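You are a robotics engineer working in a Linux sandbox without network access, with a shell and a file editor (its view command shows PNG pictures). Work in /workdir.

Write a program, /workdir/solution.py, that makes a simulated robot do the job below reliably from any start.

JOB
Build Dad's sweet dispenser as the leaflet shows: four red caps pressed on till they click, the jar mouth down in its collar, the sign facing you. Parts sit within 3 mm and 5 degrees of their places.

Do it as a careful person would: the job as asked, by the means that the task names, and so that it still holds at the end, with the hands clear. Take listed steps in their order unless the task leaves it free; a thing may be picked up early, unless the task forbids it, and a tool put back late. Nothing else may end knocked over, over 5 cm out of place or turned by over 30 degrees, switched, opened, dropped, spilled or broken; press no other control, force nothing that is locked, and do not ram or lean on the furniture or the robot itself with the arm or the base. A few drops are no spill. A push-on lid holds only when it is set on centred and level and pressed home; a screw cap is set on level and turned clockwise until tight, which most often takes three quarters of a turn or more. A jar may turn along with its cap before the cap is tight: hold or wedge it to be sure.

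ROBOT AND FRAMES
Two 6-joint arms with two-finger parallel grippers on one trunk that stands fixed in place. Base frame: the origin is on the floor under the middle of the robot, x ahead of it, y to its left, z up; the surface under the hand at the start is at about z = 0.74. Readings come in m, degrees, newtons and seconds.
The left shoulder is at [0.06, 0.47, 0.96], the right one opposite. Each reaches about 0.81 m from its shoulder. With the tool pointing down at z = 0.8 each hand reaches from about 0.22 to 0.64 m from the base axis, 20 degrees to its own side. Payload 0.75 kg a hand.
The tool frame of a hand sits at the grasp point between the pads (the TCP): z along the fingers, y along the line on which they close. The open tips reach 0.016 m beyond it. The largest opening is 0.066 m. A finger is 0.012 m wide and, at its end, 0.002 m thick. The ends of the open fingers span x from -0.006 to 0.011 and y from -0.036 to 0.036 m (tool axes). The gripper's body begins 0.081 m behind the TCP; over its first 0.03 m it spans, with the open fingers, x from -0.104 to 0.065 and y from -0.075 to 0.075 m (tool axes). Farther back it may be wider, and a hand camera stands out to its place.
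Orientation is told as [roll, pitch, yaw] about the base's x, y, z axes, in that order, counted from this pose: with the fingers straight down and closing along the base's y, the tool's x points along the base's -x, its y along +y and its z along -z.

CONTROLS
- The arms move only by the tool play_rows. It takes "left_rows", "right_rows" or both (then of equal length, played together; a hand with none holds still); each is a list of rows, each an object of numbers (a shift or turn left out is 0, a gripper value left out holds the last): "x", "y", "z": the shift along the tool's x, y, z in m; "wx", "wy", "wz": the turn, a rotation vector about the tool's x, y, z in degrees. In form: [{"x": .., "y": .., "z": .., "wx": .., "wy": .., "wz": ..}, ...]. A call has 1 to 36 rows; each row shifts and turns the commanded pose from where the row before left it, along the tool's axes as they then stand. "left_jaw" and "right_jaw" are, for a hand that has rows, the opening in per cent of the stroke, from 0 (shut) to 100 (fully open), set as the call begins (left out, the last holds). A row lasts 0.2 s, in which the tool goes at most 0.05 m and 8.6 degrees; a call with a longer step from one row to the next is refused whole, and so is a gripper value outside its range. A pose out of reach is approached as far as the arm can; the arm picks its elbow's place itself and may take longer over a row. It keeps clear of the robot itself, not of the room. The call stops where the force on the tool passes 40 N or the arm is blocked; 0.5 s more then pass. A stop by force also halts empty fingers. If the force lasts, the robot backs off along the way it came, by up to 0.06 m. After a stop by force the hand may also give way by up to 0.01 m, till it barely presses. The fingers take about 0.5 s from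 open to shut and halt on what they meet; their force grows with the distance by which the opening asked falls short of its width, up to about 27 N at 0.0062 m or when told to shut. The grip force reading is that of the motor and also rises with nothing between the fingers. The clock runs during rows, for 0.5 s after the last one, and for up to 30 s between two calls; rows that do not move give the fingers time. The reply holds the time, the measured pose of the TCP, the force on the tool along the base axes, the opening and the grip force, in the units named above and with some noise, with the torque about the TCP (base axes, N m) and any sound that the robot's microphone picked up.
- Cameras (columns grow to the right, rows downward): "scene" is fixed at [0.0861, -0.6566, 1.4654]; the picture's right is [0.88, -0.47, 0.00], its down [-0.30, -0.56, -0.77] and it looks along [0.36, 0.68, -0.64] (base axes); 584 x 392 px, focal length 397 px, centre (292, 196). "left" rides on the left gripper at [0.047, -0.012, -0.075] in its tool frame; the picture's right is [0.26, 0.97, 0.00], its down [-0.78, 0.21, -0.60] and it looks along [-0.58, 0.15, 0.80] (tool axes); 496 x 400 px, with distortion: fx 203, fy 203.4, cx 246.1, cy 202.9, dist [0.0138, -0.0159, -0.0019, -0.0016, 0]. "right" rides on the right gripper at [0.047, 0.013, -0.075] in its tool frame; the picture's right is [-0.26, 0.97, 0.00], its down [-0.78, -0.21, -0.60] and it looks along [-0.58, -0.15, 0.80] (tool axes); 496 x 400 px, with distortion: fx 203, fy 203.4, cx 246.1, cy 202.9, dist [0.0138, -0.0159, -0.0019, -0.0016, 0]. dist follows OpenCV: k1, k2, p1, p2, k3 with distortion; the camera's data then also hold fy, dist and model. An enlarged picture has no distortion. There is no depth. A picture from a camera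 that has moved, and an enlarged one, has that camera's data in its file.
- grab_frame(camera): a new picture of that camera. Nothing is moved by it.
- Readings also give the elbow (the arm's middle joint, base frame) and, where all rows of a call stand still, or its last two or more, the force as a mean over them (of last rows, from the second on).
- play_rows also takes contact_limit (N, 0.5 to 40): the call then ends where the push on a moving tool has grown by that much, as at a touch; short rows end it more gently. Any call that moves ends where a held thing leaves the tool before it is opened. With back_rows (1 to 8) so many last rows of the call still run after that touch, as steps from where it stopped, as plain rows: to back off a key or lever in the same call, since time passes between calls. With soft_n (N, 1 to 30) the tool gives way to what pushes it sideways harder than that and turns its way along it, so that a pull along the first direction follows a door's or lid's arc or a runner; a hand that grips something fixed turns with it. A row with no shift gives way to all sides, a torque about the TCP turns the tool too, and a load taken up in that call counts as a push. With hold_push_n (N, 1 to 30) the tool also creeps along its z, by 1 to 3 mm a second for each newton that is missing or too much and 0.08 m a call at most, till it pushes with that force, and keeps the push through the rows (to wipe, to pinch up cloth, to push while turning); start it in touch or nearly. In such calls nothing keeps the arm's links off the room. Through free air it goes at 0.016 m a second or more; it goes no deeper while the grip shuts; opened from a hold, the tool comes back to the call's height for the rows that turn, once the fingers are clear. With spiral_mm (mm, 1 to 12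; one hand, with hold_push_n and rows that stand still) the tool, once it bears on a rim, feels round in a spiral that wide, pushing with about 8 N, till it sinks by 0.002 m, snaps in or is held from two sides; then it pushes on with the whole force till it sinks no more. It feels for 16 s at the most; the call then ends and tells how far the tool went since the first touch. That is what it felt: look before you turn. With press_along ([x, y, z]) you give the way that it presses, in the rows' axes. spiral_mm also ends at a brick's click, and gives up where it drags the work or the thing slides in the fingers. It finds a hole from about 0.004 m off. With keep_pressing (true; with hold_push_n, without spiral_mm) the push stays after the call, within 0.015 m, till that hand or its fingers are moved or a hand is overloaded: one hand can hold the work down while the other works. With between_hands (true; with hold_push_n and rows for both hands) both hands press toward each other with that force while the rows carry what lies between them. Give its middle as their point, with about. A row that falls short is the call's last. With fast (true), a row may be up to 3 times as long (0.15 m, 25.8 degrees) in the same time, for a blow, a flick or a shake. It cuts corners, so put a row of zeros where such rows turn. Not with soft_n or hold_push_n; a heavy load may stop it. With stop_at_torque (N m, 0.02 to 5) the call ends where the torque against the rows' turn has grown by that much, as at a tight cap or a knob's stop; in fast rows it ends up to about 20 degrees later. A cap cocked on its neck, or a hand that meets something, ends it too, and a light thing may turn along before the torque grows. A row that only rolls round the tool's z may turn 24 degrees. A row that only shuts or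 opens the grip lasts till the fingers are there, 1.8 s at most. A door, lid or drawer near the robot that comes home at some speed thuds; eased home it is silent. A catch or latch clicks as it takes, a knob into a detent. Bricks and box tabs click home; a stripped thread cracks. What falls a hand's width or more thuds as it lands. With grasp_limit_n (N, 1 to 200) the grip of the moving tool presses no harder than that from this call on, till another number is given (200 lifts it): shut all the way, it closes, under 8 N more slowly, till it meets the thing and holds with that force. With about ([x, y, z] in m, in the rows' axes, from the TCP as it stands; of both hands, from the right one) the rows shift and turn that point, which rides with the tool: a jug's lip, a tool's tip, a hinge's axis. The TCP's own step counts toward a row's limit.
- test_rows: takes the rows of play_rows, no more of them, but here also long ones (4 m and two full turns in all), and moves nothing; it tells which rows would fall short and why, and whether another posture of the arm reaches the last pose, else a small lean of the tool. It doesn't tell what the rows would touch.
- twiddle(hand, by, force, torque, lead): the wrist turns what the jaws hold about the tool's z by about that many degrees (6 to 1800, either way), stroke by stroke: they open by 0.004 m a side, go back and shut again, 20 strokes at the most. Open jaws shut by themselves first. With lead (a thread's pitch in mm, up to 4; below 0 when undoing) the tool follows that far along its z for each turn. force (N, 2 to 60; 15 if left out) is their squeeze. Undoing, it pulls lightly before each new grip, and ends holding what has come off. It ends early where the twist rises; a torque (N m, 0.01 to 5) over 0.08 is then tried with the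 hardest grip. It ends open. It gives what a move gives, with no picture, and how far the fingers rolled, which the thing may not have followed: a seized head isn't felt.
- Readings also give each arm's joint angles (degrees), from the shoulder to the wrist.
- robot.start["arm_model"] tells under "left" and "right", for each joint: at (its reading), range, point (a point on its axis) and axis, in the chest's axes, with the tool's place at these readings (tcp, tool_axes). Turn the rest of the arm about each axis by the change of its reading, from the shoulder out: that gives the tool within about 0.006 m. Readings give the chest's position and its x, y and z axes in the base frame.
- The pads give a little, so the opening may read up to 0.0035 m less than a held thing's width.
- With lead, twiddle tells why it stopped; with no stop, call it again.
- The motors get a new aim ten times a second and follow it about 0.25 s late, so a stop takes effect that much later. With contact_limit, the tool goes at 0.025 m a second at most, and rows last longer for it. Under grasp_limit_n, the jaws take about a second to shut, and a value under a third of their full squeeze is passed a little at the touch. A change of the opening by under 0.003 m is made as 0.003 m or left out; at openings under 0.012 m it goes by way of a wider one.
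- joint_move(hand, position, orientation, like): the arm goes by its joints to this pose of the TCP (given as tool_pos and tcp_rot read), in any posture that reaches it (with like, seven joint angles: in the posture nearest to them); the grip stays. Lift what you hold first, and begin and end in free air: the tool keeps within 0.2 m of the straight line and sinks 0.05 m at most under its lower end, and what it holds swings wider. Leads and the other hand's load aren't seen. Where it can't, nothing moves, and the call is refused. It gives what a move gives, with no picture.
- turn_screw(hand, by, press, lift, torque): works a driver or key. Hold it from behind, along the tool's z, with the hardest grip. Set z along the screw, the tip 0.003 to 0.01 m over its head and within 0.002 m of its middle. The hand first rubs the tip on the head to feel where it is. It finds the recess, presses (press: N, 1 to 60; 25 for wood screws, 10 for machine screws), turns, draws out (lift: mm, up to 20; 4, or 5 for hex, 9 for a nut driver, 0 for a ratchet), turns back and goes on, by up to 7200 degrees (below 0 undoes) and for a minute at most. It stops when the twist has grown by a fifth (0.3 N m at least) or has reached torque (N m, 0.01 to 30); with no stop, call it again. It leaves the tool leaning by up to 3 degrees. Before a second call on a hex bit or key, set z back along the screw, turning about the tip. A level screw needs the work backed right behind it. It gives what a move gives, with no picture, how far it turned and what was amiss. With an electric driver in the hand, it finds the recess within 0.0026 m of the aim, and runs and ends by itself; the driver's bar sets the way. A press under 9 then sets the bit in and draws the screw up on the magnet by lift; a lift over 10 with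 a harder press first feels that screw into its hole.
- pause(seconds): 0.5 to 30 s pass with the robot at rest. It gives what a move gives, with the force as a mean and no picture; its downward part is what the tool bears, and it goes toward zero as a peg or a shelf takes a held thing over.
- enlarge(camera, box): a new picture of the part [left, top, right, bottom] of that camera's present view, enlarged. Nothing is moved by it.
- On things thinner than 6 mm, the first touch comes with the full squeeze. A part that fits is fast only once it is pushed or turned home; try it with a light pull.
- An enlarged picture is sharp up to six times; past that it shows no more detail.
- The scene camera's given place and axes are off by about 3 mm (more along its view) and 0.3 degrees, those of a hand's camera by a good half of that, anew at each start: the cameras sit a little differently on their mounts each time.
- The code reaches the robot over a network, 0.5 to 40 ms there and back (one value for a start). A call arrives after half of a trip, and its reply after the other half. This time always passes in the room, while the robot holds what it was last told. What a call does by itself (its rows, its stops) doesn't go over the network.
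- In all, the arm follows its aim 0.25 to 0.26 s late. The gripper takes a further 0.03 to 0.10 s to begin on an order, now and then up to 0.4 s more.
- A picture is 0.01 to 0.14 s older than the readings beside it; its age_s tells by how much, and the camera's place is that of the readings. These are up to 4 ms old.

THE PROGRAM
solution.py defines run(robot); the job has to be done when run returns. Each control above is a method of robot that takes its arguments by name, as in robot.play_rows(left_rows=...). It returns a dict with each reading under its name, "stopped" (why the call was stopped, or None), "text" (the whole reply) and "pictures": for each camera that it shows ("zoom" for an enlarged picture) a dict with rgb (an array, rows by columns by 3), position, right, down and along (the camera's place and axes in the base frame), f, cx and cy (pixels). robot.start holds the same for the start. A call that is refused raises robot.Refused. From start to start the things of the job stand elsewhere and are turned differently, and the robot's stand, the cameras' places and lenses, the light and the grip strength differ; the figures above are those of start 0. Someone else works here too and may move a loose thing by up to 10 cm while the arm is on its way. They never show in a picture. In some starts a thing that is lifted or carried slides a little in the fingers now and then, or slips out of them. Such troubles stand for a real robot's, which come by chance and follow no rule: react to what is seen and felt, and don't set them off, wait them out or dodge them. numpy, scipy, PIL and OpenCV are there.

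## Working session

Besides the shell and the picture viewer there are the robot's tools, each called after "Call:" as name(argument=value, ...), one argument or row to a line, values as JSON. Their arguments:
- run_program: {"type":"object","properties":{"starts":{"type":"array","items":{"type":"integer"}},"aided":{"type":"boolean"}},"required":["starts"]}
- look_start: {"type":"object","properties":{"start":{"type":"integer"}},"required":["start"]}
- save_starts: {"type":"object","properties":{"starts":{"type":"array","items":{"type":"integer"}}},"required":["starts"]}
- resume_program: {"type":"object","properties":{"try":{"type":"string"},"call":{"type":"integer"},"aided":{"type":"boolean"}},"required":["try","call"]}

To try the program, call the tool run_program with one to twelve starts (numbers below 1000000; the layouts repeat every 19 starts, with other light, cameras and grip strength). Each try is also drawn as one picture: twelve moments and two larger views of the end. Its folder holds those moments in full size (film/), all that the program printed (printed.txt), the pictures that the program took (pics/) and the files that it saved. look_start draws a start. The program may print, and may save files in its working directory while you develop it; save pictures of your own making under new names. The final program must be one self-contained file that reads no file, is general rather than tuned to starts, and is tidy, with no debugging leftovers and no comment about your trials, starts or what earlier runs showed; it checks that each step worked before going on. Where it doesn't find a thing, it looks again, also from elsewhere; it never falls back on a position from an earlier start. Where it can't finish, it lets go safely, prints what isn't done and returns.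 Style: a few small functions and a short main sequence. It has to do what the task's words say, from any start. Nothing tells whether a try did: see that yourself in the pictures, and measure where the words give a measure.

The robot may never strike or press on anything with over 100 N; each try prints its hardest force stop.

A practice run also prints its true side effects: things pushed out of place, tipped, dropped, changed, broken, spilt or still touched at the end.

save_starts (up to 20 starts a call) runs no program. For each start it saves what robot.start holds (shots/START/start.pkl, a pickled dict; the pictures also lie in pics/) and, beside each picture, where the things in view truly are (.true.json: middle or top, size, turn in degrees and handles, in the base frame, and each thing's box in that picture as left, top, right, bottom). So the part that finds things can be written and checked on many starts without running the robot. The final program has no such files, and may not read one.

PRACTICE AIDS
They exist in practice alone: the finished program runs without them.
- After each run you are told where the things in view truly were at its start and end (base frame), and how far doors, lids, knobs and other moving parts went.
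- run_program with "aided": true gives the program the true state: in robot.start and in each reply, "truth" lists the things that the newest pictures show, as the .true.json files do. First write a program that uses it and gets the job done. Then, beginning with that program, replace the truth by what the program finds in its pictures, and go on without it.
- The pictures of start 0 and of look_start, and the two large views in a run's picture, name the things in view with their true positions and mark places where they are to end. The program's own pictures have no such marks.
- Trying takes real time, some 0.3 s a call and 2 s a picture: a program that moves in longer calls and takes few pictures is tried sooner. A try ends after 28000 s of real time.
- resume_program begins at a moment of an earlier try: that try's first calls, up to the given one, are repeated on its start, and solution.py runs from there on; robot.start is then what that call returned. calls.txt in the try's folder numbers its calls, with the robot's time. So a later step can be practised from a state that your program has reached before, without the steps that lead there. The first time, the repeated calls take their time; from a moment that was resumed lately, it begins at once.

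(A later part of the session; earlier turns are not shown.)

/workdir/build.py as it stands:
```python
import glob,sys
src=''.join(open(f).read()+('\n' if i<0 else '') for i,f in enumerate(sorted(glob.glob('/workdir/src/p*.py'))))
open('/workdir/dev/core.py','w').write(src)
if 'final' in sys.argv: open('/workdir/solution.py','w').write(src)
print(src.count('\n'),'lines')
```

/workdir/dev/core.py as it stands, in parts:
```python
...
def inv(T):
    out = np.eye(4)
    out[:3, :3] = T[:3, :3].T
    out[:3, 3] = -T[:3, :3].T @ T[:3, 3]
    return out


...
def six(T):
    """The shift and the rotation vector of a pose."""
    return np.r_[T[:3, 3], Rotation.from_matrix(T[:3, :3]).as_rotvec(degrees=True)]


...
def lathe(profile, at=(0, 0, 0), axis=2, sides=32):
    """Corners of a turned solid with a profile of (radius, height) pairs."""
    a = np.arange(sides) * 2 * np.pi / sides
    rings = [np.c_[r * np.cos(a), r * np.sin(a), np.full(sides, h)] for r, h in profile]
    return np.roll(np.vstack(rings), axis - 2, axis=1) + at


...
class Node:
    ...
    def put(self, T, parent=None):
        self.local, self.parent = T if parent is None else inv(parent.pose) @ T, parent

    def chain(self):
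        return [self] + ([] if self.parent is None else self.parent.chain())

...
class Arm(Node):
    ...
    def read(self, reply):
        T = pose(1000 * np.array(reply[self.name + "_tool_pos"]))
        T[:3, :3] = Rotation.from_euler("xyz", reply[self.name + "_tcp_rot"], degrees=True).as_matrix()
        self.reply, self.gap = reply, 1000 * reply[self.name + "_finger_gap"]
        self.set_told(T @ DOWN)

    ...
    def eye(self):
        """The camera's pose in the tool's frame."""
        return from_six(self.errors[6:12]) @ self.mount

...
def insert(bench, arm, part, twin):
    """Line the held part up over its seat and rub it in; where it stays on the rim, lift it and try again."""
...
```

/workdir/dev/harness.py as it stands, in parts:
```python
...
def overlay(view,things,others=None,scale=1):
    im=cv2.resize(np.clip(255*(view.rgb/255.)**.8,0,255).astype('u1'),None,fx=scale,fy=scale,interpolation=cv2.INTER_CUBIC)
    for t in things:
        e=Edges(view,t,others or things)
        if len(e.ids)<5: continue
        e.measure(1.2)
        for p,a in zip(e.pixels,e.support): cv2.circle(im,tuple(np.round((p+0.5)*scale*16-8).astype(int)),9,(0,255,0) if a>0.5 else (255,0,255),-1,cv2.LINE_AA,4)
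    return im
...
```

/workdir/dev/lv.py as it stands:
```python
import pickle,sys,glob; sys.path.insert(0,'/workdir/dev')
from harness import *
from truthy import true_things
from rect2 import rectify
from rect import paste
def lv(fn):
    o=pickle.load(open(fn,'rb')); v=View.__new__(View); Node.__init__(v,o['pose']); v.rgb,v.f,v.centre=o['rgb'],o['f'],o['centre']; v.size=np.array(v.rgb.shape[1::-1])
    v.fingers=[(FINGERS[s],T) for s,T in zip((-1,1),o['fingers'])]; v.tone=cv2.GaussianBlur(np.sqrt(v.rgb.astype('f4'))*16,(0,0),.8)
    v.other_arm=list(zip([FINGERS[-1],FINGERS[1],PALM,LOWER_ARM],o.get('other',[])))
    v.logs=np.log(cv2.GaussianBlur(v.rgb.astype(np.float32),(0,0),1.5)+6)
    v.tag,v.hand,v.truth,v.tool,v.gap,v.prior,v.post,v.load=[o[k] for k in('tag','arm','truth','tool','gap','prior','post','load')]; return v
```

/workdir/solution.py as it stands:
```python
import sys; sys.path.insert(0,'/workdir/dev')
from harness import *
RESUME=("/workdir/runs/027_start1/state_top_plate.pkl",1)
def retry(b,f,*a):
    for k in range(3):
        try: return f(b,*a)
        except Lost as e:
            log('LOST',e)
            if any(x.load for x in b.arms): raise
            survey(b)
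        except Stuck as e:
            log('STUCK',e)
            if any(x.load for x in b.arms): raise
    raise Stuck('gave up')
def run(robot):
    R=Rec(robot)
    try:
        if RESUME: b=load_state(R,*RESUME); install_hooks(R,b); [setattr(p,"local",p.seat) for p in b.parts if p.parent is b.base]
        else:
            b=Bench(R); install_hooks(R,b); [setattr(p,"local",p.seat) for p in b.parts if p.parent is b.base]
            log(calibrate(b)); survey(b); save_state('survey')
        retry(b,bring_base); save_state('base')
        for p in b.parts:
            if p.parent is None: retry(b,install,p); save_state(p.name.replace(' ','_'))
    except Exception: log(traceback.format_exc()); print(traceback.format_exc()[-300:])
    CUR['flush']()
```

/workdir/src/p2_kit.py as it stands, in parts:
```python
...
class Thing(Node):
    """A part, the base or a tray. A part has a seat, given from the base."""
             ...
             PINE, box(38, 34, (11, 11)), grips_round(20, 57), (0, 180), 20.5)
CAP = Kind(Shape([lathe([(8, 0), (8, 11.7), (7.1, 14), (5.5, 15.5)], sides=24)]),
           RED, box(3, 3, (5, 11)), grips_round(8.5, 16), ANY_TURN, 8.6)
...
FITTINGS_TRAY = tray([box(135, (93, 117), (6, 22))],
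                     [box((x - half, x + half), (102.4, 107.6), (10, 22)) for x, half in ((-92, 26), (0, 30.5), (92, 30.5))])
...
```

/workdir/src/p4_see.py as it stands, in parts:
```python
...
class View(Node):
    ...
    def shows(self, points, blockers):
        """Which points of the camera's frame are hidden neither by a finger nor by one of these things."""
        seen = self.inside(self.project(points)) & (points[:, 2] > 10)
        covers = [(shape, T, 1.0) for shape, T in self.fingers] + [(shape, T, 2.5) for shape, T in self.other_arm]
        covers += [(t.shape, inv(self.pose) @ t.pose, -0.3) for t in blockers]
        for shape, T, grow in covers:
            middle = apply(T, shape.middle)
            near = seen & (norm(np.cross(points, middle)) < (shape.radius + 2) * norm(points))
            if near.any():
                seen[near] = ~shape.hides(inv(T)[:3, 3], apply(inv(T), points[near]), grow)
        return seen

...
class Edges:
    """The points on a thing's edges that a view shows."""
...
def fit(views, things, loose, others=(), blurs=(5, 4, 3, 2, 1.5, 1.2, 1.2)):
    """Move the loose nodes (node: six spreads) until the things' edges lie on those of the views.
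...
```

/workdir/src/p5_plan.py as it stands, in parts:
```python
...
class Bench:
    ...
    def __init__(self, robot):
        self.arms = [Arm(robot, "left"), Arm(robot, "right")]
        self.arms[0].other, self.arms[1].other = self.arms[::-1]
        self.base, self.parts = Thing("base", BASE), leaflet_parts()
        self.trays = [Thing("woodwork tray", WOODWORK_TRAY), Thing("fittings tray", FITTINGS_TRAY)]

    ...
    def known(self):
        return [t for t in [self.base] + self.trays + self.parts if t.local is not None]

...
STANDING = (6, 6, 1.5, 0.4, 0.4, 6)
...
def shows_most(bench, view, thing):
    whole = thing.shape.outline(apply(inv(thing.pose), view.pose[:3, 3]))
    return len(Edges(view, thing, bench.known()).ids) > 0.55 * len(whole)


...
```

View /tmp/m.png

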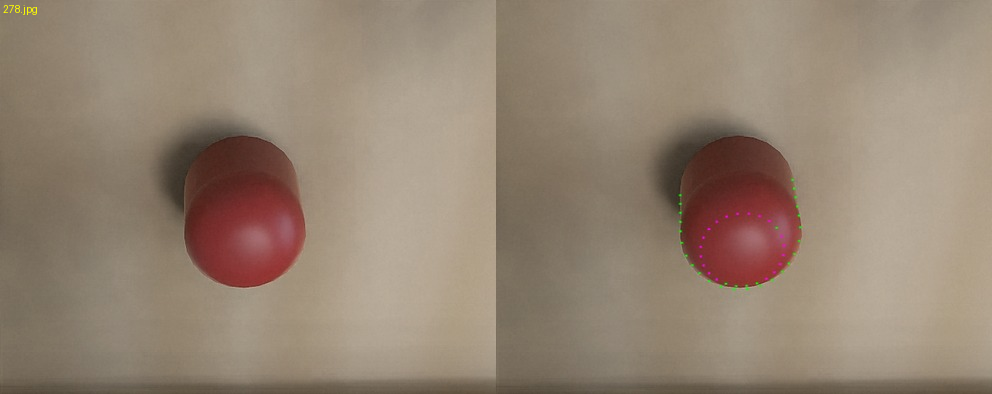

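```bash
cd /workdir && python3 - <<'E'
s=open('/workdir/src/p2_kit.py').read()
s=s.replace("lathe([(8, 0), (8, 11.7), (7.1, 14), (5.5, 15.5)], sides=24)","lathe([(8, 0), (8, 12), (7.8, 12.9), (7.2, 13.7), (5.7, 14.8), (2.7, 15.8), (0, 16)], sides=24)")
open('/workdir/src/p2_kit.py','w').write(s)
s=open('/workdir/src/p4_see.py').read()
s=s.replace("covers += [(t.shape, inv(self.pose) @ t.pose, -0.3) for t in blockers]","covers += [(t.shape, inv(self.pose) @ t.pose, -0.3 if t.seat is not None else -2.5) for t in blockers]")
open('/workdir/src/p4_see.py','w').write(s)
s=open('/workdir/src/p5_plan.py').read()
s=s.replace("return len(Edges(view, thing, bench.known()).ids) > 0.55 * len(whole)","return len(Edges(view, thing, [t for t in bench.known() if thing not in t.chain()]).ids) > 0.55 * len(whole)")
open('/workdir/src/p5_plan.py','w').write(s)
E
python3 build.py; cat > /tmp/c.py <<'E'
import sys; sys.path.insert(0,'/workdir/dev')
from lv import *
ims=[]
for n in(278,288,290,292):
    v=lv(f'/workdir/runs/028_start1/v/{n}.pkl'); t=Thing('c',CAP,np.eye(4)); t.put(v.prior['cap 1']); tr=Thing('t',FITTINGS_TRAY); tr.put(v.prior['fittings tray'])
    print(n,fit([v],[t],{t:STANDING},[t,tr]).values(),six(t.pose),len(CAP.shape.points)); ims.append(overlay(v,[t],[t,tr]))
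cv2.imwrite('/tmp/m.png',ims[0][...,::-1])
E
python3 /tmp/c.py
```

```text
1509 lines
278 dict_values([0.9728959830833865]) [ 515.3  -161.94  745.55    0.11    0.09    0.24] 432
288 dict_values([0.849658358683111]) [ 515.5  -161.77  746.     -0.     -0.      0.01] 432
290 dict_values([0.8633295137163677]) [ 516.42 -162.07  746.      0.      0.      0.02] 432
292 dict_values([0.845797063452932]) [ 516.09 -162.03  746.01    0.      0.      0.  ] 432
```

View /tmp/m.png

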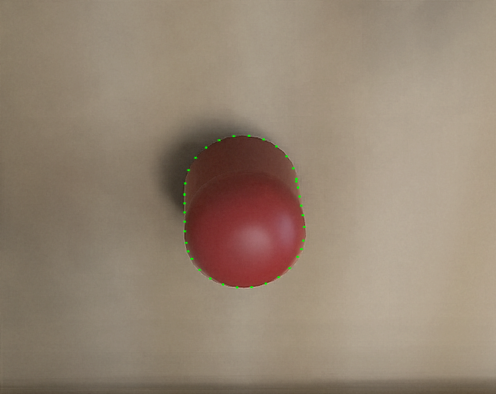

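Call:
resume_program(
  try="runs/027_start1",
  call=274,
)

```text
start 1: the program ran to its end; ended at 905 s after 134 calls; force stops 0; side effects: cd top is still touched; cd cap2 is still touched; picture: runs/029_start1/film.png
truly, at the start (base frame, m): oak dispenser base middle [0.553, 0.0, 0.759], turned -90.0 degrees; sweet chute middle [0.545, 0.225, 0.765], turned -90.0 degrees; grooved side board middle [0.545, 0.34, 0.816], turned -90.0 degrees; grooved side board middle [0.545, 0.41, 0.816], turned -90.0 degrees; dosing drum middle [0.399, 0.257, 0.773], turned -90.0 degrees; dispenser panel middle [0.58, -0.27, 0.78], turned -90.0 degrees; acrylic pane middle [0.58, -0.362, 0.78], turned -90.0 degrees; collared top plate middle [0.402, -0.218, 0.759], turned 30.0 degrees; upturned glass jar middle [0.419, -0.362, 0.793], turned -16.0 degrees; sweet dish middle [0.383, 0.409, 0.755], turned -122.0 degrees; chalkboard sign middle [0.58, -0.178, 0.773], turned -90.0 degrees; dowel cap middle [0.51, -0.162, 0.754], turned -90.0 degrees; dowel cap middle [0.483, -0.322, 0.754], turned -179.0 degrees; dowel cap middle [0.51, -0.222, 0.754], turned -90.0 degrees; dowel cap middle [0.51, -0.282, 0.754], turned -90.0 degrees; fittings tray middle [0.475, -0.27, 0.751], turned -90.0 degrees
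truly, at the end (base frame, m): oak dispenser base middle [0.396, 0.015, 0.759], turned -90.0 degrees; sweet chute middle [0.421, 0.014, 0.791], turned -91.0 degrees; grooved side board middle [0.421, 0.041, 0.833], turned -90.0 degrees; grooved side board middle [0.421, -0.027, 0.824], turned 90.0 degrees; dosing drum middle [0.421, -0.004, 0.847], turned -90.0 degrees; acrylic pane middle [0.388, 0.005, 0.845], turned -90.0 degrees; collared top plate middle [0.422, -0.001, 0.887], turned -90.0 degrees; upturned glass jar middle [0.419, -0.362, 0.793], turned -16.0 degrees; sweet dish middle [0.383, 0.409, 0.755], turned -122.0 degrees; chalkboard sign middle [0.58, -0.178, 0.773], turned -90.0 degrees; dowel cap middle [0.442, 0.032, 0.899], turned 76.0 degrees; dowel cap middle [0.483, -0.322, 0.754], turned -179.0 degrees; dowel cap middle [0.442, -0.036, 0.89], turned -159.0 degrees; dowel cap middle [0.402, 0.033, 0.899], turned 124.0 degrees; fittings tray middle [0.475, -0.27, 0.751], turned -90.0 degrees; sweet dispenser leaflet middle [0.784, 0.034, 0.873], turned -98.0 degrees
tr(s.robot,n)(**k); s.n+=1; s.note(r); return r
           ~~~~~~~~~~~~^^
Refused: row 1 steps farther than a row can; nothing moved
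```

```bash
cd /workdir; cat > lg.sh <<'E'
#!/bin/bash
# usage: lg.sh RUNDIR [grep-v pattern]
grep -v " find " /workdir/runs/$1*/log.txt | grep -Ev "${2:-ZZZZ}" | sed -E 's/watch \[ ?([0-9.]+)[^]]*\]/watch \1/; s/(inspect [a-z0-9 ]*) \[ ?([0-9.]+)[^]]* ([0-9.]+) *\]/\1 \2 .. \3/; s/ +/ /g' | cut -c1-150
E
chmod +x lg.sh; ./lg.sh 029 | head -170
```

```text
== state base call 274 time 592.1 592.1 cpu 1
#274 plan cap 1 right False 13.1 [ -0.3 1. 19.9 -137.6 105.6 12. ]
#283 grasp cap 1 [ 0.4 -0.9 -0. 0.2 0.1 0.1]
#284 gap 14.9 16 [-0.2 0.4 0.1]
#288 watch 9. [ 0.5 1.6 -0.5 1. 0.6 -0. ] [ 1.7 -0.9 2.2 0.3 0. -0.2]
#289 lower 10.0 [ 3.7 2.4 7.6 -0.3 -0.2 -0.5]
#290 lower 4.0 [-0.8 2. 4. 0. 0.1 -0.1]
#291 lower -3.0 [ 0. 1.4 -0. 0.1 0.2 -0.2]
#294 plan cap 1 left True 5.9 [ 0. -6.6 17.8 -116.4 -116.4 -20.5]
#301 grasp cap 1 [-0.4 1.1 0.3 -0.3 -0. 0.3]
#302 gap 14.9 16 [ 0.6 -1.1 0. ]
#306 watch 2. [ 0.4 0.3 -1.4 1.6 -0.5 -0. ] [-0.5 1.5 0.3 -0. 0.4 -0.4]
#307 lower 19.6 [-1.9 2.5 22. 0.4 0. 0.2]
#308 watch 2.7 [ 0.1 0. -0.2 0.5 0.1 0.1] [ 0.6 -0.1 1.7 -0.4 -0.2 0.2]
#309 lower 15.6 [-0.8 1.2 16.8 0.3 0.4 0.1]
#310 lower 12.6 [-0.4 0.5 13.2 0.1 0.2 0.1]
#311 rub 3.6 [-1.5 -2.3 3.9 -0. 0. 0.1]
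#312 press 8 [-0.5 -6.8 -1.1 -1.8 -0. -0.5] []
#313 TEXT heard: snap
#313 press 14 [ 1. -11.2 -3.3 -4.5 0.6 -2. ] []
#314 press 20 [ 1.3 -13.4 -4. -7.7 2. -3.7] []
#315 press 28 [ 1.6 -16.4 -4.3 -11. 3.3 -5.2] []
#320 inspect cap 1 8.3 .. 7.9 8.9 [-0.3 -0.2 0.6 -0.6 0.1 0.3]
== state cap_1 call 320 time 700.1 641.9 cpu 9
#320 plan cap 2 right False 10.4 [ 0. -4.9 18.8 -122. -122. -10.7]
#330 grasp cap 2 [ 2.4 2.4 -1.7 -0.5 0.4 0.5]
#331 gap 14.9 16 [-0. 0.3 -0.1]
#336 watch 9.3 [-0.9 -0.2 -1.3 1. 1.1 -0. ] [-0.6 -0.9 -2. 0.1 -0. -0.1]
#337 lower 10.0 [-3.9 2.3 14.8 0.6 1.1 -0.1]
#338 lower 4.0 [ 2.6 -0.4 1.4 -0.6 -0.5 -0.1]
#339 lower -3.0 [ 1.2 0.4 -0.1 -0.3 -0.1 -0. ]
#342 plan cap 2 left True 2.7 [ -1.7 -6.4 17.8 -131.9 -101.2 -23.3]
#349 grasp cap 2 [ 0.1 -0.9 0.6 0.2 0.1 -0.1]
#350 gap 14.6 16 [ 0.4 -0.7 0.3]
#354 watch 2.6 [-0.1 0.9 2.3 4. -1.2 -0.1] [ 0.1 -0.4 0.6 -0.1 0. -0.1]
#355 lower 19.6 [ 2.7 0.6 20.5 0.3 -0.3 0.1]
#356 watch 4.8 [ 0.7 0.3 -0.6 0.3 -0.6 0. ] [-0.4 -0.1 -0.4 -0.2 0.4 0.2]
#357 lower 15.6 [-0.4 -0.7 14.8 -0.1 0.2 -0.1]
#358 lower 12.6 [ 0.2 -0.7 13.7 -0.2 0.3 -0.3]
#359 rub 3.6 [-3. 0.3 4.5 0.2 -0.2 0.2]
#360 press 8 [-3.8 -1.1 3.7 -0.2 -0.1 0.2] []
#361 TEXT heard: snap
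#361 press 14 [-6. -5.9 1.8 -1.4 0.8 -0.2] []
#362 press 20 [-7.7 -8.4 1.4 -2.2 1.7 -0.9] []
#363 press 28 [ -9. -11.5 1.1 -3.1 2.7 -1.6] []
#368 inspect cap 2 9.1 .. 2.6 8.5 [-0.3 -0.1 -2. -0.9 0.7 0.1]
== state cap_2 call 368 time 816.2 758.9 cpu 19
#368 plan cap 3 right False 15.3 [ -1. 0. 19.9 -179.3 0. 15.7]
#376 grasp cap 3 [-0.1 0.1 0.9 -0.2 -0.2 0.3]
#377 gap 14.9 16 [-0.3 -0.5 0.1]
#381 watch 9.4 [-0.9 0.8 0.2 0.5 -0.8 -0. ] [-0.8 0.2 1.6 0.1 0.2 0.3]
#382 lower 10.0 [-0.3 0.4 10.4 -0.2 -0.1 0.1]
#383 lower 4.0 [ 0.2 0.1 4.6 -0.2 -0.1 -0.1]
#384 lower -3.0 [-0.7 0.5 0.3 0. 0.2 -0.2]
#387 plan cap 3 right True 8.1 [ 8.1 -0. 16.5 -0. -150. -0. ]
#395 grasp cap 3 [ 1.4 -0.1 0.4 -0.1 0.1 -0. ]
#396 gap 14.9 16 [-0. -0.1 -0.2]
#399 watch 9.5 [-0. -0.7 0.3 -0.6 0.6 0. ] [ 0.3 -0.8 1.2 0. -0.2 -0.4]
#400 lower 19.6 [-0.2 -0.9 23. -0.1 0.1 -0.1]
#401 watch 9.5 [-0. -0. 0.1 -0.1 -0.1 0. ] [-0.1 0.1 -0.1 -0. 0. 0. ]
#402 lower 15.6 [ 0.7 -1.2 15.6 -0.1 -0.3 0. ]
#403 lower 12.6 [ 0.7 -1.1 12.2 -0.3 -0.4 -0. ]
#404 rub 3.6 [-0.5 0.1 1.8 -0. 0.2 0.1]
#405 TEXT heard: snap
#405 press 8 [ 3.5 0. -0.9 1. -1.8 1.3] []
#406 press 14 [ 8.8 -0.5 -1.5 2.8 -5.3 3.1] []
#407 press 20 [17.2 -1.6 -2.5 4.6 -9.6 5.3] []
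Traceback (most recent call last):
 File "solution.py", line 24, in run
 if p.parent is None: retry(b,install,p); save_state(p.name.replace(' ','_'))
 ~~~~~^^^^^^^^^^^^^
 File "solution.py", line 6, in retry
 try: return f(b,*a)
 ~^^^^^^
 File "/workdir/dev/core.py", line 1434, in install
 insert(bench, move.arm, part, twin)
 ~~~~~~^^^^^^^^^^^^^^^^^^^^^^^^^^^^^
 File "/workdir/dev/core.py", line 1373, in insert
 if rub_down(arm, target, rim - 5, 5.5 + attempt / 2) < rim - 2 and (press_cap if part.kind is CAP else push_home)(arm, target):
 ~~~~~~~~~~~~~~~~~~~~~~~~~~~~~~~~~~~~~~~~~~~~~~^^^^^^^^^^^^^
 File "/workdir/dev/core.py", line 1382, in press_cap
 arm.press(arm.pose, arm.load.pose[:3, 3], [-force * Z])
 ~~~~~~~~~^^^^^^^^^^^^^^^^^^^^^^^^^^^^^^^^^^^^^^^^^^^^^^
 File "/workdir/dev/core.py", line 544, in press
 self.follow([self.solve(T) + force @ give for force in forces], pace, False)
 ~~~~~~~~~~~^^^^^^^^^^^^^^^^^^^^^^^^^^^^^^^^^^^^^^^^^^^^^^^^^^^^^^^^^^^^^^^^^
 File "/workdir/dev/core.py", line 509, in follow
 self.play(commands + commands[-1:] * (4 if pace > 20 else 2))
 ~~~~~~~~~^^^^^^^^^^^^^^^^^^^^^^^^^^^^^^^^^^^^^^^^^^^^^^^^^^^^
 File "/workdir/dev/harness.py", line 47, in play
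 try: Arm._play(a,*x,**k)
 ~~~~~~~~~^^^^^^^^^^
 File "/workdir/dev/core.py", line 488, in play
 self.read(self.robot.play_rows(**{self.name + "_rows": rows}, **options))
 ~~~~~~~~~~~~~~~~~~~~^^^^^^^^^^^^^^^^^^^^^^^^^^^^^^^^^^^^^^^^^^
 File "/workdir/dev/harness.py", line 15, in f
 r=getattr(s.robot,n)(**k); s.n+=1; s.note(r); return r
Refused: row 1 steps farther than a row can; nothing moved
```

```bash
cd /workdir && wc -l src/*.py && cat build.py
```

```text
  217 src/p1_geo.py
  110 src/p2_kit.py
  239 src/p3_arm.py
  178 src/p4_see.py
  332 src/p5_plan.py
  155 src/p6_grip.py
  278 src/p7_job.py
 1509 total
import glob,sys
src=''.join(open(f).read()+('\n' if i<0 else '') for i,f in enumerate(sorted(glob.glob('/workdir/src/p*.py'))))
open('/workdir/dev/core.py','w').write(src)
if 'final' in sys.argv: open('/workdir/solution.py','w').write(src)
print(src.count('\n'),'lines')
```

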